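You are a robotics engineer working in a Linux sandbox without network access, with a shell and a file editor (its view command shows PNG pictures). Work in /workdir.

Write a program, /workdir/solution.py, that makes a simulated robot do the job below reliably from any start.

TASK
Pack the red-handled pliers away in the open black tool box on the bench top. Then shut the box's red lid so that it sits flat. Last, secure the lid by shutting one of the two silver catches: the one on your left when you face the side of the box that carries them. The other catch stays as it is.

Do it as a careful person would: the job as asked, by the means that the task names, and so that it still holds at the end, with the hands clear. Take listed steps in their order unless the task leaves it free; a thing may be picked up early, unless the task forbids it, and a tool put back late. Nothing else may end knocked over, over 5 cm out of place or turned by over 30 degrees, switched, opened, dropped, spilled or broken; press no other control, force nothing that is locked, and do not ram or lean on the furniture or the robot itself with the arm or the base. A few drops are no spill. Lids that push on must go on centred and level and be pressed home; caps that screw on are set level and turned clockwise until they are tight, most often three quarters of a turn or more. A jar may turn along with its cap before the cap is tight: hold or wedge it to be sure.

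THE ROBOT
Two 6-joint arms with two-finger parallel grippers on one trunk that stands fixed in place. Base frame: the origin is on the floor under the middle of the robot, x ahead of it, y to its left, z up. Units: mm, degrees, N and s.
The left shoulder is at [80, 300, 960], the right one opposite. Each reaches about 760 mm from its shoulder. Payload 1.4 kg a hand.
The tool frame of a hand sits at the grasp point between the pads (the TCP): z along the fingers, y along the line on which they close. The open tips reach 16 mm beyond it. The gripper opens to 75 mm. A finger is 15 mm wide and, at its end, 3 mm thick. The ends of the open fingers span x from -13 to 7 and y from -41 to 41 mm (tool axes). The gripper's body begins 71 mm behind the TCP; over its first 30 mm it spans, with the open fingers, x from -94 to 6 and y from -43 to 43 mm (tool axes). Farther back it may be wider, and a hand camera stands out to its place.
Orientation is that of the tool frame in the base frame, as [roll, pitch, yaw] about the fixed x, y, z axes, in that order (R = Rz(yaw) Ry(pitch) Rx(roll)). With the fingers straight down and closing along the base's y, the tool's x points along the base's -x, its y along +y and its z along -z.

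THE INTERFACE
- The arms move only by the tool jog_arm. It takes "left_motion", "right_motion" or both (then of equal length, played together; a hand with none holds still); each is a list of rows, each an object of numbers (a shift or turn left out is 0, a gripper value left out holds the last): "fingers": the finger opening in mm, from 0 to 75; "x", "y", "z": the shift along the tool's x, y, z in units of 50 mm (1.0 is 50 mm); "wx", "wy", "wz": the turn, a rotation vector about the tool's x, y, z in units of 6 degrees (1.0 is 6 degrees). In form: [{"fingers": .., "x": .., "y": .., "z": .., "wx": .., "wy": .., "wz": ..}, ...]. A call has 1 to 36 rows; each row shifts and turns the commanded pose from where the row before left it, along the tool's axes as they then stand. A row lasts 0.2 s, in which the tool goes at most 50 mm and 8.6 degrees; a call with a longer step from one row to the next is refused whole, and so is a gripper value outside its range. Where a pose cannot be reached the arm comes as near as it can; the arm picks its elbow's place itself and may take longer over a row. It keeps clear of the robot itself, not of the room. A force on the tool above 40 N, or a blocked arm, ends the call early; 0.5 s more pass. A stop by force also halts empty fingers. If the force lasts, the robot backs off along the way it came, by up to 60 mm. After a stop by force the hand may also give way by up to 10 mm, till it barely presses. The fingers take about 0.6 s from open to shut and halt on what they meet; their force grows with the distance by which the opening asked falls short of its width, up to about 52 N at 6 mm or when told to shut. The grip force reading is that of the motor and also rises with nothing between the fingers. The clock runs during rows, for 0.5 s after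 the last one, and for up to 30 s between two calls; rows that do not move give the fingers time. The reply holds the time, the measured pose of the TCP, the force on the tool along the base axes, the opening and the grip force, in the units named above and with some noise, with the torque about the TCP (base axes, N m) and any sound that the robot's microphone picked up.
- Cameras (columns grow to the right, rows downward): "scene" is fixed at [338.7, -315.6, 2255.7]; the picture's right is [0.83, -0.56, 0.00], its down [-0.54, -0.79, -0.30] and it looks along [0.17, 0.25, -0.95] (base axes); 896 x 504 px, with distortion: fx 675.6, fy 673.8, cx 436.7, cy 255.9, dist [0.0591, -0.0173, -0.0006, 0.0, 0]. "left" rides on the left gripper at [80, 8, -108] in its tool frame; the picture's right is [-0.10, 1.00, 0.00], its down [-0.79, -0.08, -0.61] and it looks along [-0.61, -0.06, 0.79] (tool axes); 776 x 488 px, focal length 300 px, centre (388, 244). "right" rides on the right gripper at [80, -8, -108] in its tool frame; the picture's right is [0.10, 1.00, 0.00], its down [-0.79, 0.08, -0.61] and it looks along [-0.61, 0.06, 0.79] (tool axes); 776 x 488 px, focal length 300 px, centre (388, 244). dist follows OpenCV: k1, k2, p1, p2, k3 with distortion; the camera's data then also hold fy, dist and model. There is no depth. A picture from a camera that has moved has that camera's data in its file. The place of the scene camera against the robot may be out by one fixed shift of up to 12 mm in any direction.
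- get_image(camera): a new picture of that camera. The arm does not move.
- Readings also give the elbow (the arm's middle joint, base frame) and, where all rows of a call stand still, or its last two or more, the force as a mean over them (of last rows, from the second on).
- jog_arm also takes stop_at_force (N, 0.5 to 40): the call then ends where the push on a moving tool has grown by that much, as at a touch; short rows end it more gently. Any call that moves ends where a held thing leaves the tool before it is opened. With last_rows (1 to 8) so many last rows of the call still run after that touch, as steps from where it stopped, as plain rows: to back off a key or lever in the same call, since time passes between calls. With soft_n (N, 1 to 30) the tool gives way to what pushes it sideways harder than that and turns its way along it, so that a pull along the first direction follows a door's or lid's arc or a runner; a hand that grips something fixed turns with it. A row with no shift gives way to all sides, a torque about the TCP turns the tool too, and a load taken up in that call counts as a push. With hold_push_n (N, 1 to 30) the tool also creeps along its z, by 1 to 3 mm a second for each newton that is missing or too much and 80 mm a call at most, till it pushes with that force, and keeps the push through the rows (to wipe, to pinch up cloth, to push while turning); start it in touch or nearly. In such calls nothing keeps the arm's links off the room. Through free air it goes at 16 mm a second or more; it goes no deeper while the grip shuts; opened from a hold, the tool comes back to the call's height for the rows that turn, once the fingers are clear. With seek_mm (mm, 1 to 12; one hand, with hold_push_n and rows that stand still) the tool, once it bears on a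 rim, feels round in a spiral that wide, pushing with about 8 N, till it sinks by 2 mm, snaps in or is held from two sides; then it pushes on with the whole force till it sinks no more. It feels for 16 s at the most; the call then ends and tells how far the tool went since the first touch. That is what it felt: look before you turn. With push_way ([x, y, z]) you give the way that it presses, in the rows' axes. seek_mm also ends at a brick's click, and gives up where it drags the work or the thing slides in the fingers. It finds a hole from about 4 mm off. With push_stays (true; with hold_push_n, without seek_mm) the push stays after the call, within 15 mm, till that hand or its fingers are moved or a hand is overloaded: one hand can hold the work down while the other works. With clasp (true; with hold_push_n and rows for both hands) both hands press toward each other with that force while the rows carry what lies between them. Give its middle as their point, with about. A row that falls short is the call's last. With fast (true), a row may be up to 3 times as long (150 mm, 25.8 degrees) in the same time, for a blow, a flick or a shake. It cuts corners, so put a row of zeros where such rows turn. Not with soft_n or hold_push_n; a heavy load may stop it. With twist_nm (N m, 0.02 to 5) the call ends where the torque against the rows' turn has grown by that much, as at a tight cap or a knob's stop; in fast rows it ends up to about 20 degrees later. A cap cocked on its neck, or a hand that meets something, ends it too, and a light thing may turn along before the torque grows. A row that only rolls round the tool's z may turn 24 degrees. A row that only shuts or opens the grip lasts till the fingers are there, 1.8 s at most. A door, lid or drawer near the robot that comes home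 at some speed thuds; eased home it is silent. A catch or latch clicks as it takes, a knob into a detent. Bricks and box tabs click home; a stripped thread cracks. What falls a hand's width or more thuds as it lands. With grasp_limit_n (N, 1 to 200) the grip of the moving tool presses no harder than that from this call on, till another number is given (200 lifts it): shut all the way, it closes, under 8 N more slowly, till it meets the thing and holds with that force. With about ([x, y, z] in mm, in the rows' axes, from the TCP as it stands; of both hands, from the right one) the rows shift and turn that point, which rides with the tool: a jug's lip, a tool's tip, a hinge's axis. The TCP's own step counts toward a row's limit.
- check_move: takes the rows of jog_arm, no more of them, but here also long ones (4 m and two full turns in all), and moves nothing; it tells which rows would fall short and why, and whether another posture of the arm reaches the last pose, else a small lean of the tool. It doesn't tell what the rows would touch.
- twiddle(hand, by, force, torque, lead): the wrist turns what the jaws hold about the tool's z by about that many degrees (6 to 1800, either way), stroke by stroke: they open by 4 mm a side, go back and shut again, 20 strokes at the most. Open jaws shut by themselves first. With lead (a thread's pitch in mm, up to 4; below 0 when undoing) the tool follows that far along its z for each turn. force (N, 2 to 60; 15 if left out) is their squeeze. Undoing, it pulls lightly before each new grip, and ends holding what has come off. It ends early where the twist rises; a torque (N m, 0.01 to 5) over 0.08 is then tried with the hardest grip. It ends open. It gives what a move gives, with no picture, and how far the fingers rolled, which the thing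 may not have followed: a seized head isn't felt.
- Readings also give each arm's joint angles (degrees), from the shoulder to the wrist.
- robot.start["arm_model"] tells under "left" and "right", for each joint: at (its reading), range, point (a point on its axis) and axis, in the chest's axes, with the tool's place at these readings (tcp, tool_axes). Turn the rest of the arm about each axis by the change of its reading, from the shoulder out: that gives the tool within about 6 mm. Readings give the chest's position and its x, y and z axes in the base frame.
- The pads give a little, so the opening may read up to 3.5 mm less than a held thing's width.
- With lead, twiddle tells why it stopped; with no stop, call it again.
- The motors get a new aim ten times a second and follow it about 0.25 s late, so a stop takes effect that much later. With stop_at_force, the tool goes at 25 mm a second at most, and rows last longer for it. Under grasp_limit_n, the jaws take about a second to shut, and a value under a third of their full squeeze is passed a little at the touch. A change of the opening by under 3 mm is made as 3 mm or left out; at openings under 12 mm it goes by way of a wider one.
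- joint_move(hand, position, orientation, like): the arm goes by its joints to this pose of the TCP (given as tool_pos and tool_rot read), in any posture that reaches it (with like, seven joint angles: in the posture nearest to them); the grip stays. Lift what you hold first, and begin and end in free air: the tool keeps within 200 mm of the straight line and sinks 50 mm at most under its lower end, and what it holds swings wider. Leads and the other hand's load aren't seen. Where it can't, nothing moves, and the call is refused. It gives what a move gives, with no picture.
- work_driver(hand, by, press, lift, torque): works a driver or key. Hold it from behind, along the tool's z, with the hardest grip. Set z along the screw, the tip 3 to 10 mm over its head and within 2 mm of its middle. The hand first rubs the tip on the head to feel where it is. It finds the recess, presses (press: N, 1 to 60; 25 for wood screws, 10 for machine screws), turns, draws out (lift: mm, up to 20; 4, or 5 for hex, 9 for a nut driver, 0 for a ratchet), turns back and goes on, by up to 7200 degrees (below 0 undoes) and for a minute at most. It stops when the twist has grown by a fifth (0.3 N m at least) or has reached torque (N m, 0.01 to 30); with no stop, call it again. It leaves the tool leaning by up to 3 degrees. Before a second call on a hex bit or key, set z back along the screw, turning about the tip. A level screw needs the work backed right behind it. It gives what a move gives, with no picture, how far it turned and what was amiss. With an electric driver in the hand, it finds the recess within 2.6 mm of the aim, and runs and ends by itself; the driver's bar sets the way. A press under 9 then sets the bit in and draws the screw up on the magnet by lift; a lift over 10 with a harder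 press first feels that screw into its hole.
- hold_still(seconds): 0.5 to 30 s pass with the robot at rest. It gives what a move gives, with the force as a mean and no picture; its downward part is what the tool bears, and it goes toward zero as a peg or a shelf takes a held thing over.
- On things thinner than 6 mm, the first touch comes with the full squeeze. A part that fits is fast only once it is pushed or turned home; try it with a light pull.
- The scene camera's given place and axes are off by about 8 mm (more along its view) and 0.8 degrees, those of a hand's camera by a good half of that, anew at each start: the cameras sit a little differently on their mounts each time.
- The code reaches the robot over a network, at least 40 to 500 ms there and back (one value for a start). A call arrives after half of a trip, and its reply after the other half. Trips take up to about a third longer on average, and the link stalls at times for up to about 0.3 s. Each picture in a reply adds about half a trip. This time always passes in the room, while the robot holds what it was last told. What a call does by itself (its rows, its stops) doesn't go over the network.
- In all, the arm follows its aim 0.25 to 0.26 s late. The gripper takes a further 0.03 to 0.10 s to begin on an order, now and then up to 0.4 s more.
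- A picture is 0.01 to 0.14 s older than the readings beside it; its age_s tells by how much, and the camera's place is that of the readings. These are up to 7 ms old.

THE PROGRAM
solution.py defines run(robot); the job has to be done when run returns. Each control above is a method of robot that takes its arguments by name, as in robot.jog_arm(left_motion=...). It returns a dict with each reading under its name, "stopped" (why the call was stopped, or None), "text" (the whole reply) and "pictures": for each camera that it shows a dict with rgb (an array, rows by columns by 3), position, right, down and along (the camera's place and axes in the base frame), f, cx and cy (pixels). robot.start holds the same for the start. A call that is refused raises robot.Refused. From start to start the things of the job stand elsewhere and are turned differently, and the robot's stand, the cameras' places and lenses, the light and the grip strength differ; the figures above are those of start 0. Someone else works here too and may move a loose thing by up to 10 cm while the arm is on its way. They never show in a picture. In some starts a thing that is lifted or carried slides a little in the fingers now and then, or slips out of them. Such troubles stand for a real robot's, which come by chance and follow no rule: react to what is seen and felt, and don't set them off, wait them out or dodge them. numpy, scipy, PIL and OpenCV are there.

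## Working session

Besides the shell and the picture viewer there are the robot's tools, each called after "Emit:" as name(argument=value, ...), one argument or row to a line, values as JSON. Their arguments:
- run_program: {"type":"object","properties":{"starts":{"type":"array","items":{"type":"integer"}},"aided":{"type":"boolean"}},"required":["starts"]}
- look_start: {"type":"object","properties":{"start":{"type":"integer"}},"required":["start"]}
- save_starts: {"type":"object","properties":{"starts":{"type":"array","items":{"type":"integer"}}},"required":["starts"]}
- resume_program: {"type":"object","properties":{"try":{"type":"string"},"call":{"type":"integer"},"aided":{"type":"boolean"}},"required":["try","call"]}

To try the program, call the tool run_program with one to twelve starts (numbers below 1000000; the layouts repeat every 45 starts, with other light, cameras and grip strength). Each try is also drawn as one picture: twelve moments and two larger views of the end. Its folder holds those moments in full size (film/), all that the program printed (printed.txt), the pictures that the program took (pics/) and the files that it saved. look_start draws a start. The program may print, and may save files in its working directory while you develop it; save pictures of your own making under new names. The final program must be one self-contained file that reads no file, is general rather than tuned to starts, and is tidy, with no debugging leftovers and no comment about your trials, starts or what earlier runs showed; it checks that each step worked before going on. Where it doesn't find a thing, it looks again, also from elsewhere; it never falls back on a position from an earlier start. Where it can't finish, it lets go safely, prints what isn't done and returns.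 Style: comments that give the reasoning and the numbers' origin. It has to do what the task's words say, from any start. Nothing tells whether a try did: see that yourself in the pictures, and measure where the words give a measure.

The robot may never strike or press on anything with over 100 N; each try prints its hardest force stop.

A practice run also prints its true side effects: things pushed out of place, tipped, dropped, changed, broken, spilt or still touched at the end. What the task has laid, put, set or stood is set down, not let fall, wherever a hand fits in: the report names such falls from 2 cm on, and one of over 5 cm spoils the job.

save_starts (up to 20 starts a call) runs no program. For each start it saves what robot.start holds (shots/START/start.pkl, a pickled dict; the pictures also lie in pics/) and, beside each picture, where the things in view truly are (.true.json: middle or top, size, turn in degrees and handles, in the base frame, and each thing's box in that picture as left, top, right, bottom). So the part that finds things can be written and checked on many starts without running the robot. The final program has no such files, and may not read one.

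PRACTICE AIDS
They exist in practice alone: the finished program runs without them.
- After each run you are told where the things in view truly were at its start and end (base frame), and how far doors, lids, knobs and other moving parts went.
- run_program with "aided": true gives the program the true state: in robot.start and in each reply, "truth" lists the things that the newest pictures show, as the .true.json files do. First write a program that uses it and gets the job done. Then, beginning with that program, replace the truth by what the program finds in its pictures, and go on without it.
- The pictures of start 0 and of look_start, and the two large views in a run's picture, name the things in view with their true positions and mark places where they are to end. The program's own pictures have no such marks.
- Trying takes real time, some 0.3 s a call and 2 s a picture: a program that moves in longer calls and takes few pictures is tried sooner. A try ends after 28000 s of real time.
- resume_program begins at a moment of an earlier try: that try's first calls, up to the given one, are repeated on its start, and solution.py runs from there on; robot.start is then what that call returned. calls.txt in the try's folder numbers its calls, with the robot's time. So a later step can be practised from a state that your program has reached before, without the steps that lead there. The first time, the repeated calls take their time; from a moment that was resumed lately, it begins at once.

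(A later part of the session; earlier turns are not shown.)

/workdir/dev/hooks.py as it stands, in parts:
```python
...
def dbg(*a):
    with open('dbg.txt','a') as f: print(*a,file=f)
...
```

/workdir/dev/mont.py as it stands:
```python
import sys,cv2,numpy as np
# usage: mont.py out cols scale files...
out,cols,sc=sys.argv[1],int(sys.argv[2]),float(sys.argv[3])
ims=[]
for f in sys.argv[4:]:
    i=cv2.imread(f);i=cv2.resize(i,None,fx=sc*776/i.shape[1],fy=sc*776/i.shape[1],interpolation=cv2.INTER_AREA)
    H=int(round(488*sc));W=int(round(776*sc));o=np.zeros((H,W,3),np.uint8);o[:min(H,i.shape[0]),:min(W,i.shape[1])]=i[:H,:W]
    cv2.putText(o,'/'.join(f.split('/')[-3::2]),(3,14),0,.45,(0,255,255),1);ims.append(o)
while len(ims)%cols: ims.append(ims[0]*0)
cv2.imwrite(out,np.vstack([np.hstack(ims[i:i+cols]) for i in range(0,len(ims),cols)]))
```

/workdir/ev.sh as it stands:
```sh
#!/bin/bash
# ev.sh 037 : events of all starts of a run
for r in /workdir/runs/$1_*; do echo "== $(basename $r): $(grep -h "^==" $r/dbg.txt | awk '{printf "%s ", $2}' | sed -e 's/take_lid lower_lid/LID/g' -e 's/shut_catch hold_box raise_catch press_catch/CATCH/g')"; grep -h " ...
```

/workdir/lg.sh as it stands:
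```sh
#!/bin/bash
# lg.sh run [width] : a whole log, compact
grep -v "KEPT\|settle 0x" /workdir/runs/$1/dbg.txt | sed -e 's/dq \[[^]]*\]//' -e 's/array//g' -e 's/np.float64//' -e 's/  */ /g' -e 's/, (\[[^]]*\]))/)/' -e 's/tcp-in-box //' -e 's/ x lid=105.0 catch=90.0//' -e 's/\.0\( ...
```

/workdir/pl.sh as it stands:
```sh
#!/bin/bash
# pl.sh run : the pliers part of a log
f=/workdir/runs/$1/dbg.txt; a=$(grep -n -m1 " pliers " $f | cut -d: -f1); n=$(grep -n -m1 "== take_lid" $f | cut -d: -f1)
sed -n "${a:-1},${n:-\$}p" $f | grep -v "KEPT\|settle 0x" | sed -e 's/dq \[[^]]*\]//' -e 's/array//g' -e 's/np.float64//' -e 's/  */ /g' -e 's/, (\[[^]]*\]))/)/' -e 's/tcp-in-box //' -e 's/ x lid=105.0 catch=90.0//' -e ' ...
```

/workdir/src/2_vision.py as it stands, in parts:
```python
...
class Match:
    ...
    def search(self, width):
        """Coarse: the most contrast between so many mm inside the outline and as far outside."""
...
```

Emit:
run_program(
  starts=[58,61,62,63,64,66,67,68,71,72,73,74],
  aided=true,
)

```text
start 58: the program ran to its end; ended at 343 s after 126 calls; force stops 0; side effects: none; picture: runs/050_start58/film.png
truly, at the start (base frame, mm): pliers middle [660.0, -186.0, 868.0], turned -150.0 degrees; tool box top [652.0, 187.0, 863.0], turned -2.0 degrees; tool box lid middle [657.0, 362.0, 1078.0], turned to 105.0 degrees (shut 0.0, open 105.0); tool box left catch middle [536.0, 47.0, 939.0], turned to 90.0 degrees (shut 0.0, open 90.0); oily hose clamp middle [630.0, -376.0, 866.0], turned 0.0 degrees; oily hose clamp middle [630.0, -506.0, 866.0], turned 0.0 degrees; rubber mallet middle [600.0, 550.0, 889.0], turned -80.0 degrees; tool box middle [652.0, 187.0, 921.0], turned -2.0 degrees; greasy bearing middle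 [550.0, -650.0, 866.0], turned 0.0 degrees
truly, at the end (base frame, mm): tool box lid middle [652.0, 182.0, 1026.0], turned to -0.0 degrees (shut 0.0, open 105.0); tool box left catch middle [537.0, 68.0, 986.0], turned to 0.0 degrees (shut 0.0, open 90.0); rubber mallet middle [600.0, 550.0, 889.0], turned -80.0 degrees; oily hose clamp middle [630.0, -376.0, 866.0], turned 0.0 degrees; oily hose clamp middle [630.0, -506.0, 866.0], turned 0.0 degrees; tool box middle [652.0, 186.0, 921.0], turned -1.0 degrees; greasy bearing middle [550.0, -650.0, 866.0], turned 0.0 degrees
truly, parts that move: tool box lid turns from 0 (shut) to 105 (open) degrees: 105 at the start, -0 to 105 on the way, -0 at the end; tool box left catch turns from 0 (shut) to 90 (open) degrees: 90 at the start, -0 to 90 on the way, 0 at the end; tool box right catch turns from 0 (shut) to 90 (open) degrees: 90 at the start, 90 to 90 on the way, 90 at the end; ultrasonic bath timer knob turns from 0 (shut) to 270 (open) degrees: 0 at the start, 0 to 0 on the way, 0 at the end

start 61: the program ran to its end; ended at 257 s after 107 calls; force stops 0; side effects: none; picture: runs/050_start61/film.png
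truly, at the start (base frame, mm): pliers middle [578.0, -380.0, 868.0], turned -1.0 degrees; tool box top [675.0, -14.0, 863.0], turned -26.0 degrees; tool box lid middle [753.0, 143.0, 1078.0], turned to 105.0 degrees (shut 0.0, open 105.0); tool box left catch middle [511.0, -92.0, 939.0], turned to 90.0 degrees (shut 0.0, open 90.0); rubber mallet middle [600.0, 450.0, 889.0], turned -80.0 degrees; greasy bearing middle [550.0, -750.0, 866.0], turned 0.0 degrees; oily hose clamp middle [630.0, -606.0, 866.0], turned 0.0 degrees; oily hose clamp middle [630.0, -476.0, 866.0], turned 0.0 degrees; greasy bearing middle [550.0, -810.0, 866.0], turned 0.0 degrees; steel angle bracket middle [810.0, 360.0, 885.0], turned -70.0 degrees; tool box middle [675.0, -14.0, 921.0], turned -26.0 degrees
truly, at the end (base frame, mm): tool box lid middle [674.0, -17.0, 1026.0], turned to -0.0 degrees (shut 0.0, open 105.0); tool box left catch middle [522.0, -72.0, 986.0], turned to 0.0 degrees (shut 0.0, open 90.0); rubber mallet middle [600.0, 450.0, 889.0], turned -80.0 degrees; oily hose clamp middle [630.0, -476.0, 866.0], turned 0.0 degrees
truly, parts that move: tool box lid turns from 0 (shut) to 105 (open) degrees: 105 at the start, -0 to 105 on the way, -0 at the end; tool box left catch turns from 0 (shut) to 90 (open) degrees: 90 at the start, -0 to 90 on the way, 0 at the end; tool box right catch turns from 0 (shut) to 90 (open) degrees: 90 at the start, 90 to 90 on the way, 90 at the end

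start 62: the program ran to its end; ended at 369 s after 146 calls; force stops 0; side effects: none; picture: runs/050_start62/film.png
truly, at the start (base frame, mm): pliers middle [745.0, -241.0, 868.0], turned 46.0 degrees; tool box top [694.0, 160.0, 863.0], turned -17.0 degrees; tool box lid middle [746.0, 328.0, 1078.0], turned to 105.0 degrees (shut 0.0, open 105.0); tool box left catch middle [545.0, 57.0, 939.0], turned to 90.0 degrees (shut 0.0, open 90.0); oily hose clamp middle [680.0, -376.0, 866.0], turned 0.0 degrees; rubber mallet middle [650.0, 550.0, 889.0], turned -80.0 degrees; tool box middle [694.0, 160.0, 921.0], turned -17.0 degrees; oily hose clamp middle [680.0, -506.0, 866.0], turned 0.0 degrees
truly, at the end (base frame, mm): tool box lid middle [693.0, 156.0, 1026.0], turned to -0.0 degrees (shut 0.0, open 105.0); tool box left catch middle [552.0, 78.0, 986.0], turned to 0.0 degrees (shut 0.0, open 90.0); rubber mallet middle [650.0, 550.0, 889.0], turned -80.0 degrees; oily hose clamp middle [680.0, -376.0, 866.0], turned 0.0 degrees
truly, parts that move: tool box lid turns from 0 (shut) to 105 (open) degrees: 105 at the start, -0 to 105 on the way, -0 at the end; tool box left catch turns from 0 (shut) to 90 (open) degrees: 90 at the start, 0 to 90 on the way, 0 at the end; tool box right catch turns from 0 (shut) to 90 (open) degrees: 90 at the start, 90 to 90 on the way, 90 at the end; ultrasonic bath timer knob turns from 0 (shut) to 270 (open) degrees: 0 at the start, 0 to 0 on the way, 0 at the end; spray bottle trigger turns from 0 (shut) to 20 (open) degrees: -0 at the start, -0 to -0 on the way, -0 at the end; ultrasonic bath power button slides from 0 (shut) to 2 (open) mm: -0 at the start, -0 to -0 on the way, -0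 at the end

start 63: the program ran to its end; ended at 299 s after 132 calls; force stops 0; side effects: none; picture: runs/050_start63/film.png
truly, at the start (base frame, mm): pliers middle [685.0, -256.0, 868.0], turned -80.0 degrees; tool box top [681.0, 66.0, 863.0], turned -31.0 degrees; tool box lid middle [771.0, 217.0, 1078.0], turned to 105.0 degrees (shut 0.0, open 105.0); tool box left catch middle [512.0, 1.0, 939.0], turned to 90.0 degrees (shut 0.0, open 90.0); rubber mallet middle [650.0, 500.0, 889.0], turned -80.0 degrees; oily hose clamp middle [680.0, -426.0, 866.0], turned 0.0 degrees; tool box right catch middle [704.0, -114.0, 939.0], turned to 90.0 degrees (shut 0.0, open 90.0); tool box middle [681.0, 66.0, 921.0], turned -31.0 degrees; oily hose clamp middle [680.0, -556.0, 866.0], turned 0.0 degrees; greasy bearing middle [600.0, -700.0, 866.0], turned 0.0 degrees
truly, at the end (base frame, mm): tool box lid middle [679.0, 62.0, 1026.0], turned to -0.0 degrees (shut 0.0, open 105.0); tool box left catch middle [523.0, 19.0, 986.0], turned to 0.0 degrees (shut 0.0, open 90.0); rubber mallet middle [650.0, 500.0, 889.0], turned -80.0 degrees; oily hose clamp middle [680.0, -426.0, 866.0], turned 0.0 degrees
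truly, parts that move: tool box lid turns from 0 (shut) to 105 (open) degrees: 105 at the start, -0 to 105 on the way, -0 at the end; tool box left catch turns from 0 (shut) to 90 (open) degrees: 90 at the start, -0 to 90 on the way, 0 at the end; tool box right catch turns from 0 (shut) to 90 (open) degrees: 90 at the start, 90 to 90 on the way, 90 at the end; ultrasonic bath timer knob turns from 0 (shut) to 270 (open) degrees: 0 at the start, 0 to 0 on the way, 0 at the end; ultrasonic bath power button slides from 0 (shut) to 2 (open) mm: -0 at the start, -0 to -0 on the way, -0 at the end

start 64: the program ran to its end; ended at 427 s after 184 calls; force stops 0; side effects: none; picture: runs/050_start64/film.png
truly, at the start (base frame, mm): pliers middle [759.0, -187.0, 868.0], turned 122.0 degrees; tool box top [682.0, 131.0, 863.0], turned 22.0 degrees; tool box lid middle [617.0, 294.0, 1078.0], turned to 105.0 degrees (shut 0.0, open 105.0); tool box left catch middle [630.0, -43.0, 939.0], turned to 90.0 degrees (shut 0.0, open 90.0); oily hose clamp middle [630.0, -376.0, 866.0], turned 0.0 degrees; oily hose clamp middle [630.0, -506.0, 866.0], turned 0.0 degrees; rubber mallet middle [600.0, 550.0, 889.0], turned -80.0 degrees; tool box middle [682.0, 131.0, 921.0], turned 22.0 degrees
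truly, at the end (base frame, mm): tool box lid middle [684.0, 126.0, 1026.0], turned to -0.0 degrees (shut 0.0, open 105.0); tool box left catch middle [624.0, -23.0, 986.0], turned to 0.0 degrees (shut 0.0, open 90.0); rubber mallet middle [600.0, 550.0, 889.0], turned -80.0 degrees; oily hose clamp middle [630.0, -376.0, 866.0], turned 0.0 degrees; oily hose clamp middle [630.0, -506.0, 866.0], turned 0.0 degrees; greasy bearing middle [550.0, -650.0, 866.0], turned 0.0 degrees
truly, parts that move: tool box lid turns from 0 (shut) to 105 (open) degrees: 105 at the start, -0 to 105 on the way, -0 at the end; tool box left catch turns from 0 (shut) to 90 (open) degrees: 90 at the start, -0 to 90 on the way, 0 at the end; tool box right catch turns from 0 (shut) to 90 (open) degrees: 90 at the start, 90 to 90 on the way, 90 at the end; ultrasonic bath timer knob turns from 0 (shut) to 270 (open) degrees: 0 at the start, 0 to 0 on the way, 0 at the end; ultrasonic bath power button slides from 0 (shut) to 2 (open) mm: -0 at the start, -0 to -0 on the way, -0 at the end
trouble: the catch did not click home

start 66: the program ran to its end; ended at 332 s after 120 calls; force stops 0; side effects: none; picture: runs/050_start66/film.png
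truly, at the start (base frame, mm): pliers middle [693.0, -345.0, 868.0], turned -146.0 degrees; tool box top [680.0, 99.0, 863.0], turned 21.0 degrees; tool box lid middle [617.0, 263.0, 1078.0], turned to 105.0 degrees (shut 0.0, open 105.0); tool box left catch middle [626.0, -74.0, 939.0], turned to 90.0 degrees (shut 0.0, open 90.0); oily hose clamp middle [680.0, -476.0, 866.0], turned 0.0 degrees; rubber mallet middle [650.0, 450.0, 889.0], turned -80.0 degrees; oily hose clamp middle [680.0, -606.0, 866.0], turned 0.0 degrees; tool box middle [680.0, 99.0, 921.0], turned 21.0 degrees
truly, at the end (base frame, mm): tool box lid middle [683.0, 94.0, 1026.0], turned to -0.0 degrees (shut 0.0, open 105.0); tool box left catch middle [620.0, -55.0, 986.0], turned to 0.0 degrees (shut 0.0, open 90.0); rubber mallet middle [650.0, 450.0, 889.0], turned -80.0 degrees
truly, parts that move: tool box lid turns from 0 (shut) to 105 (open) degrees: 105 at the start, -0 to 105 on the way, -0 at the end; tool box left catch turns from 0 (shut) to 90 (open) degrees: 90 at the start, -0 to 90 on the way, 0 at the end; tool box right catch turns from 0 (shut) to 90 (open) degrees: 90 at the start, 90 to 90 on the way, 90 at the end; ultrasonic bath timer knob turns from 0 (shut) to 270 (open) degrees: 0 at the start, 0 to 0 on the way, 0 at the end; ultrasonic bath power button slides from 0 (shut) to 2 (open) mm: -0 at the start, -0 to -0 on the way, -0 at the end

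start 67: the program ran to its end; ended at 288 s after 120 calls; force stops 0; side effects: none; picture: runs/050_start67/film.png
truly, at the start (base frame, mm): pliers middle [670.0, -185.0, 868.0], turned -127.0 degrees; tool box top [707.0, 194.0, 863.0], turned 18.0 degrees; tool box lid middle [654.0, 361.0, 1078.0], turned to 105.0 degrees (shut 0.0, open 105.0); tool box left catch middle [643.0, 24.0, 939.0], turned to 90.0 degrees (shut 0.0, open 90.0); oily hose clamp middle [680.0, -376.0, 866.0], turned 0.0 degrees; oily hose clamp middle [680.0, -506.0, 866.0], turned 0.0 degrees; rubber mallet middle [650.0, 550.0, 889.0], turned -80.0 degrees; tool box middle [707.0, 194.0, 921.0], turned 18.0 degrees
truly, at the end (base frame, mm): tool box lid middle [708.0, 191.0, 1026.0], turned to -0.0 degrees (shut 0.0, open 105.0); tool box left catch middle [636.0, 46.0, 986.0], turned to 0.0 degrees (shut 0.0, open 90.0); rubber mallet middle [650.0, 550.0, 889.0], turned -80.0 degrees
truly, parts that move: tool box lid turns from 0 (shut) to 105 (open) degrees: 105 at the start, -0 to 105 on the way, -0 at the end; tool box left catch turns from 0 (shut) to 90 (open) degrees: 90 at the start, -0 to 90 on the way, 0 at the end; tool box right catch turns from 0 (shut) to 90 (open) degrees: 90 at the start, 90 to 90 on the way, 90 at the end; ultrasonic bath timer knob turns from 0 (shut) to 270 (open) degrees: 0 at the start, 0 to 0 on the way, 0 at the end

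start 68: the program ran to its end; ended at 146 s after 52 calls; force stops 0; side effects: none; picture: runs/050_start68/film.png
truly, at the start (base frame, mm): pliers middle [746.0, -262.0, 868.0], turned 169.0 degrees; tool box top [679.0, -35.0, 863.0], turned -4.0 degrees; tool box lid middle [691.0, 140.0, 1078.0], turned to 105.0 degrees (shut 0.0, open 105.0); tool box left catch middle [558.0, -170.0, 939.0], turned to 90.0 degrees (shut 0.0, open 90.0); rubber mallet middle [600.0, 500.0, 889.0], turned -80.0 degrees; oily hose clamp middle [630.0, -426.0, 866.0], turned 0.0 degrees; oily hose clamp middle [630.0, -556.0, 866.0], turned 0.0 degrees; tool box middle [679.0, -35.0, 921.0], turned -4.0 degrees; tool box right catch middle [781.0, -185.0, 939.0], turned to 90.0 degrees (shut 0.0, open 90.0); steel angle bracket middle [810.0, 350.0, 885.0], turned -70.0 degrees; greasy bearing middle [550.0, -700.0, 866.0], turned 0.0 degrees
truly, at the end (base frame, mm): pliers middle [810.0, -206.0, 868.0], turned 150.0 degrees; tool box top [679.0, -35.0, 863.0], turned -4.0 degrees; tool box lid middle [691.0, 140.0, 1078.0], turned to 105.0 degrees (shut 0.0, open 105.0); tool box left catch middle [558.0, -170.0, 939.0], turned to 90.0 degrees (shut 0.0, open 90.0); rubber mallet middle [600.0, 500.0, 889.0], turned -80.0 degrees; oily hose clamp middle [630.0, -426.0, 866.0], turned 0.0 degrees; oily hose clamp middle [630.0, -556.0, 866.0], turned 0.0 degrees
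truly, parts that move: tool box lid turns from 0 (shut) to 105 (open) degrees: 105 at the start, 105 to 105 on the way, 105 at the end; tool box left catch turns from 0 (shut) to 90 (open) degrees: 90 at the start, 90 to 90 on the way, 90 at the end; tool box right catch turns from 0 (shut) to 90 (open) degrees: 90 at the start, 90 to 90 on the way, 90 at the end; ultrasonic bath timer knob turns from 0 (shut) to 270 (open) degrees: 0 at the start, 0 to 0 on the way, 0 at the end; ultrasonic bath power button slides from 0 (shut) to 2 (open) mm: -0 at the start, -0 to -0 on the way, -0 at the end
trouble: the pliers lie where the hand cannot get at them
trouble: the pliers lie where the hand cannot get at them
trouble: the pliers lie where the hand cannot get at them
trouble: the pliers lie where the hand cannot get at them
Not done: packing the pliers, shutting the lid, shutting the left catch; the pliers lie where the hand cannot get at them.

start 71: the program ran to its end; ended at 252 s after 103 calls; force stops 0; side effects: none; picture: runs/050_start71/film.png
truly, at the start (base frame, mm): pliers middle [640.0, -294.0, 868.0], turned 38.0 degrees; tool box top [682.0, 5.0, 863.0], turned -17.0 degrees; tool box lid middle [733.0, 173.0, 1078.0], turned to 105.0 degrees (shut 0.0, open 105.0); tool box left catch middle [533.0, -100.0, 939.0], turned to 90.0 degrees (shut 0.0, open 90.0); rubber mallet middle [650.0, 450.0, 889.0], turned -80.0 degrees; oily hose clamp middle [680.0, -476.0, 866.0], turned 0.0 degrees; tool box right catch middle [748.0, -164.0, 939.0], turned to 90.0 degrees (shut 0.0, open 90.0); tool box middle [682.0, 5.0, 921.0], turned -17.0 degrees; oily hose clamp middle [680.0, -606.0, 866.0], turned 0.0 degrees
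truly, at the end (base frame, mm): tool box lid middle [680.0, 3.0, 1026.0], turned to -0.0 degrees (shut 0.0, open 105.0); tool box left catch middle [538.0, -75.0, 986.0], turned to 0.0 degrees (shut 0.0, open 90.0); rubber mallet middle [650.0, 450.0, 889.0], turned -80.0 degrees
truly, parts that move: tool box lid turns from 0 (shut) to 105 (open) degrees: 105 at the start, -0 to 105 on the way, -0 at the end; tool box left catch turns from 0 (shut) to 90 (open) degrees: 90 at the start, -0 to 90 on the way, 0 at the end; tool box right catch turns from 0 (shut) to 90 (open) degrees: 90 at the start, 90 to 90 on the way, 90 at the end

start 72: the program ran to its end; ended at 338 s after 147 calls; force stops 0; side effects: none; picture: runs/050_start72/film.png
truly, at the start (base frame, mm): pliers middle [684.0, -181.0, 868.0], turned -75.0 degrees; tool box top [685.0, 169.0, 863.0], turned -8.0 degrees; tool box lid middle [710.0, 343.0, 1078.0], turned to 105.0 degrees (shut 0.0, open 105.0); tool box left catch middle [554.0, 43.0, 939.0], turned to 90.0 degrees (shut 0.0, open 90.0); oily hose clamp middle [630.0, -426.0, 866.0], turned 0.0 degrees; rubber mallet middle [600.0, 500.0, 889.0], turned -80.0 degrees; oily hose clamp middle [630.0, -556.0, 866.0], turned 0.0 degrees; tool box middle [685.0, 169.0, 921.0], turned -8.0 degrees
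truly, at the end (base frame, mm): tool box lid middle [686.0, 165.0, 1026.0], turned to -0.0 degrees (shut 0.0, open 105.0); tool box left catch middle [559.0, 66.0, 986.0], turned to 0.0 degrees (shut 0.0, open 90.0); rubber mallet middle [600.0, 500.0, 889.0], turned -80.0 degrees; oily hose clamp middle [630.0, -556.0, 866.0], turned 0.0 degrees
truly, parts that move: tool box lid turns from 0 (shut) to 105 (open) degrees: 105 at the start, -0 to 105 on the way, -0 at the end; tool box left catch turns from 0 (shut) to 90 (open) degrees: 90 at the start, -0 to 90 on the way, 0 at the end; vice jaw slides from 0 (shut) to 80 (open) mm: -0 at the start, -0 to -0 on the way, -0 at the end; tool box right catch turns from 0 (shut) to 90 (open) degrees: 90 at the start, 90 to 90 on the way, 90 at the end; ultrasonic bath timer knob turns from 0 (shut) to 270 (open) degrees: 0 at the start, 0 to 0 on the way, 0 at the end

start 73: the program ran to its end; ended at 266 s after 110 calls; force stops 0; side effects: none; picture: runs/050_start73/film.png
truly, at the start (base frame, mm): pliers middle [624.0, -259.0, 868.0], turned 47.0 degrees; tool box top [714.0, 10.0, 863.0], turned 14.0 degrees; tool box lid middle [672.0, 180.0, 1078.0], turned to 105.0 degrees (shut 0.0, open 105.0); tool box left catch middle [640.0, -156.0, 939.0], turned to 90.0 degrees (shut 0.0, open 90.0); rubber mallet middle [650.0, 450.0, 889.0], turned -80.0 degrees; oily hose clamp middle [680.0, -476.0, 866.0], turned 0.0 degrees; oily hose clamp middle [680.0, -606.0, 866.0], turned 0.0 degrees; tool box middle [714.0, 10.0, 921.0], turned 14.0 degrees
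truly, at the end (base frame, mm): tool box lid middle [715.0, 6.0, 1026.0], turned to -0.0 degrees (shut 0.0, open 105.0); tool box left catch middle [635.0, -134.0, 986.0], turned to 0.0 degrees (shut 0.0, open 90.0); rubber mallet middle [650.0, 450.0, 889.0], turned -80.0 degrees
truly, parts that move: tool box lid turns from 0 (shut) to 105 (open) degrees: 105 at the start, -0 to 105 on the way, -0 at the end; tool box left catch turns from 0 (shut) to 90 (open) degrees: 90 at the start, -0 to 90 on the way, 0 at the end; tool box right catch turns from 0 (shut) to 90 (open) degrees: 90 at the start, 90 to 90 on the way, 90 at the end

start 74: the program ran to its end; ended at 340 s after 135 calls; force stops 0; side effects: none; picture: runs/050_start74/film.png
truly, at the start (base frame, mm): pliers middle [671.0, -328.0, 868.0], turned 69.0 degrees; tool box top [706.0, 47.0, 863.0], turned -31.0 degrees; tool box lid middle [796.0, 198.0, 1078.0], turned to 105.0 degrees (shut 0.0, open 105.0); tool box left catch middle [537.0, -19.0, 939.0], turned to 90.0 degrees (shut 0.0, open 90.0); rubber mallet middle [650.0, 450.0, 889.0], turned -80.0 degrees; oily hose clamp middle [680.0, -476.0, 866.0], turned 0.0 degrees; tool box right catch middle [729.0, -133.0, 939.0], turned to 90.0 degrees (shut 0.0, open 90.0); tool box middle [706.0, 47.0, 921.0], turned -31.0 degrees; oily hose clamp middle [680.0, -606.0, 866.0], turned 0.0 degrees
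truly, at the end (base frame, mm): tool box lid middle [704.0, 43.0, 1026.0], turned to -0.0 degrees (shut 0.0, open 105.0); tool box left catch middle [548.0, 0.0, 986.0], turned to 0.0 degrees (shut 0.0, open 90.0); rubber mallet middle [650.0, 450.0, 889.0], turned -80.0 degrees
truly, parts that move: tool box lid turns from 0 (shut) to 105 (open) degrees: 105 at the start, -0 to 105 on the way, -0 at the end; tool box left catch turns from 0 (shut) to 90 (open) degrees: 90 at the start, -0 to 90 on the way, 0 at the end; tool box right catch turns from 0 (shut) to 90 (open) degrees: 90 at the start, 90 to 90 on the way, 90 at the end; ultrasonic bath timer knob turns from 0 (shut) to 270 (open) degrees: 0 at the start, 0 to 0 on the way, 0 at the end; ultrasonic bath power button slides from 0 (shut) to 2 (open) mm: -0 at the start, -0 to -0 on the way, -0 at the end; spray bottle trigger turns from 0 (shut) to 20 (open) degrees: -0 at the start, -0 to -0 on the way, -0 at the end
```

```bash
cd /workdir && ./pl.sh 050_start68 120 | grep -v " look \| settle " | sed -e 's/ ol box@.*//' | head -30; ./ev.sh 050 130 | grep -v " pliers True"; ls runs/050_start68/*.jpg | xargs -n1 basename | tr '\n' ' '
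```

```text
 #22 pliers True (91, 92) tries 8 [ 739.3 -286.4 168. ] 1 [([746, -262, 868], 169)]
 #23 t=63 r to [ 619.9 -320.6 1015.2] err [0.1 1. 1.3] F [-5.9, 1.9, -1.6] w 75 
 #24 pliers True (80, 92) tries 1 [ 740.5 -284.9 167.7] 0 [([746, -262, 868], 169)]
== pick_up #24 [ 49. 180. 38. -10.]
 #25 grip right ((50.01900349750672),) {} -> 49.9 0.0
 #26 t=70 r to [ 675.4 -274. 912.2] err [ 0.6 1.1 -0.6] F [2.8, 0.1, 0.1] w 49.9 
 #27 pliers True (50, 71) tries 25 [ 798. -233.3 136.7] 27 [([810, -206, 868], 150)]
 #28 truth pliers@[810, -206, 868]/150.0/1
 #29 t=79 r to [ 702.5 -285.2 978.6] err [ 2.6 -1.9 4.5] F [-8.7, 1.6, -1.3] w 49.9 
 #30 pliers True (78, 86) tries 1 [ 797.2 -235.2 136.5] 26 [([810, -206, 868], 150)]
TROUBLE pack_pliers the pliers lie where the hand cannot get at them
 #31 t=82 r to [ 705.2 -286.8 983.2] err [ 2. -0.7 3.2] F [-9.1, 2, -0.7] w 49.9 
 #32 t=84 r to [ 673.6 -305.8 1016.9] err [-1.7 -0.2 -9.8] F [5.7, -1.7, 0.9] w 49.9 
 #33 t=88 r to [ 270. -340. 1010.] err [ 0.3 -0.1 -0.4] F [2.2, -0.9, 1.1] w 49.9 
 #35 t=99 r to [ 701.8 -289.4 979.1] err [ 2.6 -0.6 1.9] F [12, -2.3, 1.7] w 49.9 
 #36 pliers True (74, 84) tries 1 [ 796.9 -232.6 136.7] 26 [([810, -206, 868], 150)]
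TROUBLE pack_pliers the pliers lie where the hand cannot get at them
 #37 t=101 r to [ 704.5 -290.7 981.1] err [ 1.3 -0.2 0.1] F [-7.5, 0.7, -1.3] w 49.9 
 #38 t=104 r to [ 672.9 -309.1 1015.2] err [ -0.1 -0.1 -10.6] F [6.2, -0.8, 1] w 49.9 
 #39 t=108 r to [ 270. -340. 1010.] err [-2.5 0. -0.6] F [4.4, -0.6, 2.3] w 49.9 
 #41 t=118 r to [ 699.9 -281.2 978.2] err [ 0.5 -1.2 0.5] F [-14.5, 2.5, -2.6] w 49.9 
 #42 pliers True (73, 82) tries 1 [ 796.4 -232.2 136.8] 26 [([810, -206, 868], 150)]
TROUBLE pack_pliers the pliers lie where the hand cannot get at them
 #43 t=120 r to [ 700.6 -282.5 979. ] err [ 1.9 -0.5 -1.5] F [12.8, -2.1, 2.4] w 49.9 
 #44 t=123 r to [ 668.8 -299.9 1013.5] err [ 0.8 -1.8 -7.4] F [7.9, -1.5, 1.3] w 49.9 
 #45 t=127 r to [ 270. -340. 1010.] err [ 0.2 1.4 -0.3] F [2.6, -0.8, 2.1] w 49.9 
 #47 t=136 r to [ 699.4 -282.9 978.5] err [ 0.7 -2. 2.5] F [-9.4, 1.3, -1.7] w 49.9 
 #48 pliers True (74, 82) tries 1 [ 796.5 -232. 136.8] 26 [([810, -206, 868], 150)]
TROUBLE pack_pliers the pliers lie where the hand cannot get at them
 #49 t=139 r to [ 700.1 -285. 981. ] err [ 1.7 -0.6 3.1] F [-7.7, 1, -2.2] w 49.9 
== 050_start58: pick_up hand_over hand_over lay_down LID CATCH 
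   #120 ['left']  stopped in row 5 (left hand): the held thing left the tool []
== 050_start61: pick_up lay_down LID CATCH 
== 050_start62: nudge pick_up hand_over lay_down LID CATCH 
   #140 ['left']  stopped in row 6 (left hand): the held thing left the tool []
== 050_start63: nudge pick_up hand_over lay_down LID CATCH 
   #122 ['left', 'right']  stopped in row 9 (left hand): the arm was blocked ['heard: click']
== 050_start64: nudge pick_up hand_over pick_up hand_over lay_down LID CATCH CATCH 
   #50 ['right']  stopped in row 8 (right hand): the held thing left the tool []
   #95 ['left']  stopped in row 7 (left hand): the held thing left the tool []
   #145 ['left', 'right']  stopped in row 4 (left hand): the held thing left the tool []
TROUBLE g the catch did not click home
== 050_start66: pick_up hand_over lay_down LID CATCH 
   #110 ['left', 'right']  stopped in row 14 (left hand): the held thing left the tool ['heard: click']
== 050_start67: pick_up hand_over lay_down LID CATCH 
   #107 ['right']  stopped in row 8 (left hand): the held thing left the tool []
== 050_start68: pick_up 
TROUBLE pack_pliers the pliers lie where the hand cannot get at them
TROUBLE pack_pliers the pliers lie where the hand cannot get at them
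TROUBLE pack_pliers the pliers lie where the hand cannot get at them
TROUBLE pack_pliers the pliers lie where the hand cannot get at them
TROUBLE pack_pliers the pliers lie where the hand cannot get at them
== 050_start71: pick_up lay_down LID CATCH 
   #93 ['left', 'right']  stopped in row 8 (left hand): the arm was blocked ['heard: click']
== 050_start72: nudge nudge pick_up hand_over lay_down LID CATCH 
   #141 ['left']  stopped in row 4 (left hand): the held thing left the tool []
== 050_start73: pick_up lay_down LID CATCH 
== 050_start74: nudge pick_up hand_over lay_down LID CATCH 
   #125 ['left', 'right']  stopped in row 8 (left hand): the arm was blocked ['heard: click']
v001_scene.jpg v004_scene.jpg v008_left.jpg v010_left.jpg v012_left.jpg v016_right.jpg v018_right.jpg v020_right.jpg v022_pliers.jpg v022_scene.jpg v024_pliers.jpg v024_right.jpg v027_pliers.jpg v027_right.jpg v028_snap_scene.jpg v030_pliers.jpg v030_right.jpg v034_scene.jpg v036_pliers.jpg v036_right.jpg v040_scene.jpg v042_pliers.jpg v042_right.jpg v046_scene.jpg v048_pliers.jpg v048_right.jpg v052_scene.jpg 
```

```bash
cd /workdir && ./lg.sh 050_start64 130 | sed -n '/== shut_catch/,$p' | grep -v " look \| settle " | sed -e 's/ ol box@.*//' | cut -c1-125
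```

```text
== shut_catch #123
== hold_box #123
 #124 grip left (50,) {} -> 50.1 0.1
 #125 t=309 l to [ 514.5 202. 1057.3] err [-0.6 1.6 -5.2] F [-7.5, -2.5, -2.7] w 50.1 
 #127 t=312 l to [ 530.6 181.1 1035.2] err [-0.5 1.4 -0.2] F [-1.6, 0.4, 0.9] w 50.1 
 #128 t=314 l to [ 535.2 174.9 1028.9] err [ 0.4 -2.4 0.8] F [-2.5, 2.6, 4.6] w 50.1 ('push', [1, -2, -4])
 #129 truth pliers@[638, 129, 872]/-175.0/179 x lid=-0 catch=90
== raise_catch #129 [50. 73.9 69.8 59.5 93.4]
 #130 grip right (0,) {} -> 0 44.0
 #131 fix_aim right True
 #132 t=321 r to [ 612.7 -126.2 930.7] err [-1.3 -2.6 3. ] F [-7.2, 1.1, 0.3] w 0 
 #134 t=324 r to [630.4 -70.8 914.1] err [ 1.7 -2.2 5.1] F [-7.6, -1.6, -0.3] w 0 
 #135 t=328 r to [623.4 -50.4 995. ] err [ 1.9 -2.8 3.2] F [-5.3, -1, 0.9] w 0 
 #136 t=330 r to [628.6 -63.3 994. ] err [0.1 0.2 5.2] F [-15.2, -1.4, 1.1] w 0 
 #137 truth x lid=-0 catch=4.7
== press_catch #137 [50. 73.9 69.8 59.5 93.4]
 #138 t=332 r to [ 629.8 -66.3 1010.8] err [ 0.4 1.2 -6.6] F [2.8, 0.3, -1.8] w 0 
 #139 t=334 r to [ 625. -54.3 1011.8] err [-0.9 2.2 -9.9] F [8.2, 0.1, -2.2] w 0 ('push', [-1, 1, 0])
 #140 t=336 r to [ 630. -66.8 1018.8] err [-0.3 0.9 3.1] F [-1.8, 0.3, -0.7] w 0 
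 #141 t=338 r to [ 625.2 -54.8 1019.7] err [-0.2 0. -3.7] F [7.5, -1.2, -1.1] w 0 ('push', [-1, 1, 0])
 #142 t=340 r to [ 629.9 -66.6 1015.4] err [0.7 1.1 5.9] F [-16.3, -0.1, 0.8] w 0 
 #143 t=343 r to [ 625.1 -54.6 1016.3] err [-0.8 -0.4 -4.3] F [8.6, 0.3, -1] w 0 ('push', [-1, 1, 0])
 #144 t=344 r to [ 624.3 -54.9 1012. ] err [-1.3 2.1 -0.2] F [2.2, -3.9, -1.1] w 0 ('push', [-2, 5, 0])
 #145 ['left', 'right'] STOP/TEXT stopped in row 4 (left hand): the held thing left the tool []
 #145 squeeze ('left', 12) ('right', 10, ([-109.3, -130.6, 152.4]))
 #146 truth x lid=-0 catch=3.4
TROUBLE g the catch did not click home
 #147 t=348 r to [ 625.1 -53.8 1011.8] err [ 0.1 -0.4 0.1] F [1.8, -0.2, 0.2] w 0 
 #148 t=350 r to [ 617.6 -103.2 1009.9] err [-2.2 3.9 -5.5] F [8.1, 0.2, -1.3] w 0 
 #149 t=352 l to [ 537. 173.8 1031.3] err [-0.1 -0. 0. ] F [0.5, 0.9, 0.3] w 49.6 
 #150 t=354 l to [ 513.8 205.4 1062.3] err [-0.1 -3.2 -7.3] F [0.5, -0.2, -2.1] w 49.6 
 #151 fix_aim right True
 #152 t=360 r to [ 270. -340. 1010.] err [-2.5 -0.1 1. ] F [1.9, 0.1, 1] w 0 
 #153 fix_aim left True
 #154 t=365 l to [ 270. 340. 1010.] err [-1.1 -1.4 -2.1] F [2.2, -1.2, 0.8] w 49.6 
== shut_catch #155
== hold_box #155
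 #156 grip left (50,) {} -> 49.6 0.0
 #157 t=371 l to [ 514.2 198.5 1057.3] err [-0.5 -0.4 -0.3] F [-2.2, -0.9, -1.6] w 49.6 
 #159 t=374 l to [ 529.8 177.6 1035.2] err [-0.6 1.2 2.3] F [0.2, 0.3, 2.4] w 49.6 
 #160 t=376 l to [ 534.5 171.3 1028.9] err [-1.2 -0.5 0.6] F [-5.2, 1.2, 3] w 49.8 ('push', [1, -2, -4])
 #161 truth x lid=-0 catch=3.6
== raise_catch #161 [50. 74.2 70. 59.8 94.9]
 #162 grip right (0,) {} -> 0 43.9
 #163 t=382 r to [ 610.3 -130.2 930.3] err [ 2.1 -1.2 2.5] F [-10.7, 0.5, 0.3] w 0 
 #165 t=385 r to [628.5 -75.1 914. ] err [ 0.6 -1.6 4.3] F [-7.6, -1.2, 0.4] w 0 
 #166 t=388 r to [621.7 -54.7 994.7] err [ 1.2 -1.2 1.8] F [-3.8, -0.5, 0.5] w 0 
 #167 t=390 r to [626.9 -67.7 993.8] err [0. 0.8 3.6] F [-8.2, -0.8, 0.8] w 0 
 #168 truth x lid=-0 catch=3.6
== press_catch #168 [50. 74.2 70. 59.8 94.9]
 #169 t=392 r to [ 628. -70.6 1010.6] err [ 0.4 1.2 -9.1] F [0.6, 0.1, -2.1] w 0 
 #170 t=395 r to [ 623.3 -58.6 1011.5] err [-1.8 2.4 -9.6] F [9.3, -0.3, -2.8] w 0 ('push', [-1, 1, 0])
 #171 t=397 r to [ 628.2 -71.1 1018.2] err [-0.5 -0. 1.6] F [-8.1, -0.4, 0.5] w 0 
 #172 t=399 r to [ 623.5 -59.1 1019.2] err [-0.3 0.8 -5. ] F [8.4, -1.8, -1.4] w 0 ('push', [-1, 1, 0])
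 #173 t=401 r to [ 628.2 -71. 1016.1] err [-0.8 1.2 3.8] F [3.3, 0.3, 0] w 0 
 #174 t=404 r to [ 623.4 -58.9 1017. ] err [-1.9 0.1 -4.3] F [8.2, -1.3, -1] w 0 ('push', [-1, 1, 0])
 #175 t=406 r to [ 621.5 -58.8 1012.7] err [-1.3 1.8 -0.9] F [-14.7, -6.2, 0.1] w 0 ('push', [-2, 5, 0])
 #176 ['left', 'right'] STOP/TEXT None ['heard: click']
 #176 squeeze ('left', 12) ('right', 10, ([-112.2, -125.7, 154.6]))
 #177 truth x lid=-0 catch=-0
 #178 truth x lid=-0 catch=-0
 #179 t=411 r to [ 619.1 -54.7 1013.6] err [ 1.8 -1.2 0.1] F [2.5, -1.4, -0.1] w 0 
 #180 t=414 r to [ 612.1 -104.1 1010.3] err [ 1.5 0.1 -8.5] F [5.3, 0, -2.5] w 0 
 #181 t=416 l to [ 534.6 168.8 1029.3] err [0.4 0.1 1.4] F [-2.1, 0.3, 0.1] w 49.6 
 #182 t=418 l to [ 511.7 200.5 1060.5] err [ 1.1 -0.5 -3.7] F [1.4, -1, -2.2] w 49.6 
 #183 t=423 r to [ 270. -340. 1010.] err [ 0.5 -0.6 1.2] F [1.6, 1.1, 1.1] w 0 
 #184 t=427 l to [ 270. 340. 1010.] err [0.9 0.6 0.7] F [2.4, 1, 0.6] w 49.6 
```

```bash
cd /workdir && python3 dev/mont.py /tmp/m.png 2 0.85 runs/050_start68/v024_pliers.jpg runs/050_start68/v030_pliers.jpg runs/050_start68/v022_pliers.jpg runs/050_start68/v034_scene.jpg; cat dev/t42.py | head -40
```

```text
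__name__='x';exec(open('/workdir/dev/t40.py').read())
rng=np.random.default_rng(int(sys.argv[1]));N=int(sys.argv[2])
for i in range(N):
    n=int(rng.integers(30));th=things(n);box=truebox(th)+rng.normal(size=3)*(8,15,4)
    while 1:
        # as the layouts: beside the catches
        pl=np.array([rng.uniform(578,762),rng.uniform(-445,-70),rng.uniform(-180,180)])
        m=mk(n,box,pl);m.clutter[:]=False;c=pliers_balls(m.pliers)
        d=(inverse(m.box)@m.pliers)[1,3]
        if clearance(c,solid_box(m.box))>35 and -470<d<-215: break
    print(n,m.belief.x[BOX].astype(int),m.belief.x[PLIERS].astype(int),policy(m),flush=True)
```

View /tmp/m.png

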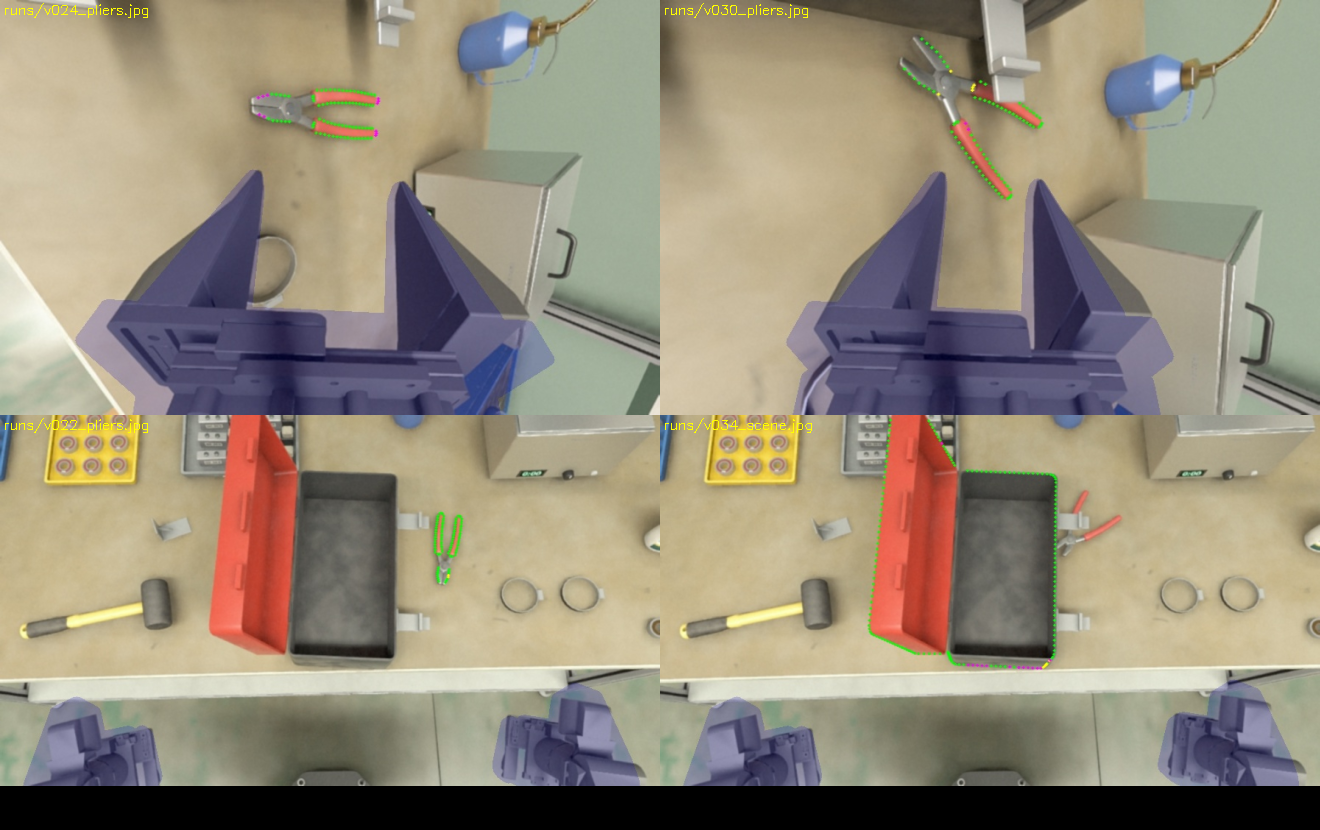

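```bash
cd /workdir && python3 - <<'EOF'
import glob,re,numpy as np
seen={}
for r in sorted(glob.glob('runs/03[3-9]_*')+glob.glob('runs/04[0-39]_*')+glob.glob('runs/05*')):
    try: L=open(r+'/dbg.txt').read()
    except: continue
    n=int(r.split('start')[1])
    # up to the first grip/touch of the first approach
    m=re.search(r'== (pick_up|nudge).*?(\'push\'|\n==|TROUBLE)',L,re.S)
    if not m: continue
    T=re.findall(r' pliers \w+ .*?(\d+) \[\(\[([^\]]*)\], ([-\d.]+)\)\]',L[:m.end()])
    if len(T)<2: continue
    p=[np.array(eval(t[1]))[:2] for t in T];d=p[-1]-p[0]
    seen.setdefault(n,[]).append((m.group(1),round(float(np.hypot(*d))),d.astype(int).tolist(),round(float(T[-1][2])-float(T[0][2])),int(T[-1][0])))
print(len(seen),'starts')
for n,v in sorted(seen.items()):
    w=[x for x in v if x[1]>8]
    if w: print(n,len(v),w)
EOF
cat dev/t40.py
```

```text
60 starts
0 3 [('pick_up', 82, [-48, -67], 74, 10)]
3 3 [('pick_up', 91, [-25, -88], -24, 26)]
5 1 [('pick_up', 62, [-61, -11], -51, 3)]
12 2 [('pick_up', 90, [-90, -4], -36, 26)]
20 2 [('pick_up', 58, [58, -3], 69, 26), ('pick_up', 63, [55, 30], 60, 1)]
28 2 [('pick_up', 54, [54, 0], 53, 26)]
48 3 [('pick_up', 74, [33, -66], 9, 26)]
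60 4 [('pick_up', 82, [-82, 0], 39, 26)]
68 1 [('pick_up', 85, [64, 56], -19, 26)]
70 2 [('pick_up', 66, [-31, 58], -295, 12)]
73 2 [('pick_up', 64, [41, 49], 67, 5)]
# offline policy test: nudges -> grasp -> lay
exec(open('/workdir/dev/base.py').read())
def mk(n,box=None,pl=None):
    m=Mover(Fake(n));th=things(n)
    m.belief.x[BOX]=truebox(th) if box is None else box;m.belief.x[PLIERS]=truepliers(th) if pl is None else pl;m.box_known=True
    for h in SIDE:
        T=resting(h);m.reading[h+'_tool_pos']=T[:3,3];m.reading[h+'_tool_rot']=Rotation.from_matrix(T[:3,:3]).as_euler('xyz',degrees=True)
    for t in th:
        if 'clamp' in t['name'] and 'centre' in t: m.clutter|=length(CELLS[...,:2]-t['centre'][:2])<44
    return m
def policy(m):
    out=[];cost=rate_lays(m)
    for it in range(8):
        room,merit=rate_grasps(m,m.pliers,m.spread,cost)
        sw=plan_swing(m,cost,merit.max()) if room.max()<ENOUGH_ROOM else None
        if not sw: break
        a=swung(m.pliers,sw[0],1);m.belief.x[PLIERS]=(*a[:2,3],np.degrees(np.arctan2(a[1,0],a[0,0])))
        out.append(f'[{room.max():.0f}] sw{sw[0].astype(int).tolist()}{sw[1].astype(int).tolist()}')
    g=GRASPS[merit.argmax()];out.append(f'grasp{g.astype(int).tolist()} r={room[merit.argmax()]:.0f}')
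    m.load['right']=inverse(grasp(*g[:3]));t=time.time();r=plan_lay(m,'right',m.load['right'],box_floor(m))[1];t1=time.time()
    out.append(f'R={r:.0f}')
    if r<ENOUGH_ROOM:
        l,giver,face,taking=plan_handover(m,m.load['right']);out.append(f'L={l:.0f} f{face} at{giver[:3,3].astype(int).tolist()} ({t1-t:.1f},{time.time()-t1:.1f}s)')
    return ' '.join(out)
if __name__=='__main__':
  for n in map(int,sys.argv[1:]):
    m=mk(n);print(n,m.belief.x[BOX].astype(int),m.belief.x[PLIERS].astype(int),policy(m),flush=True)
```

```bash
cd /workdir && ls && ls src dev | head -150 && wc -l src/*.py && cp -r src old/src_050 2>/dev/null; ls old
```

```text
build.sh
dev
ev.sh
lg.sh
old
pics
pl.sh
runs
sh2.sh
shots
show.sh
solution.py
src
start0
summ.py
summ2.py
dev:
C.pkl
V.pkl
base.py
coll.py
dog.py
e1.py
e2.py
e3.py
explib.py
fake.py
fit.pkl
hooks.py
k0.py
kin.py
mont.py
sim.py
sub.py
t1.py
t10.py
t11.py
t12.py
t13.py
t14.py
t15.py
t16.py
t17.py
t18.py
t19.py
t2.py
t20.py
t21.py
t22.py
t23.py
t24.py
t25.py
t26.py
t27.py
t28.py
t29.py
t3.py
t30.py
t31.py
t32.py
t33.py
t34.py
t35.py
t36.py
t37.py
t38.py
t4.py
t40.py
t41.py
t42.py
t43.py
t44.py
t45.py
t46.py
t47.py
t48.py
t49.py
t5.py
t50.py
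t51.py
t52.py
t53.py
t54.py
t6.py
t60.py
t61.py
t62.py
t63.py
t7.py
t8.py
t9.py
vis.py
viz.py
x1.py
x10.py
x11.py
x12.py
x13.py
x14.py
x15.py
x2.py
x20.py
x3.py
x4.py
x5.py
x6.py
x60.py
x61.py
x7.py
x8.py
x9.py

src:
1_geom.py
2_vision.py
3_rig.py
4_sight.py
5_moves.py
6_pliers.py
7_lid.py
8_run.py
  304 src/1_geom.py
  259 src/2_vision.py
  252 src/3_rig.py
  154 src/4_sight.py
  156 src/5_moves.py
  454 src/6_pliers.py
  207 src/7_lid.py
   52 src/8_run.py
 1838 total
hooks_037.py
src_035
src_037
src_038
src_042
src_048
src_050
```

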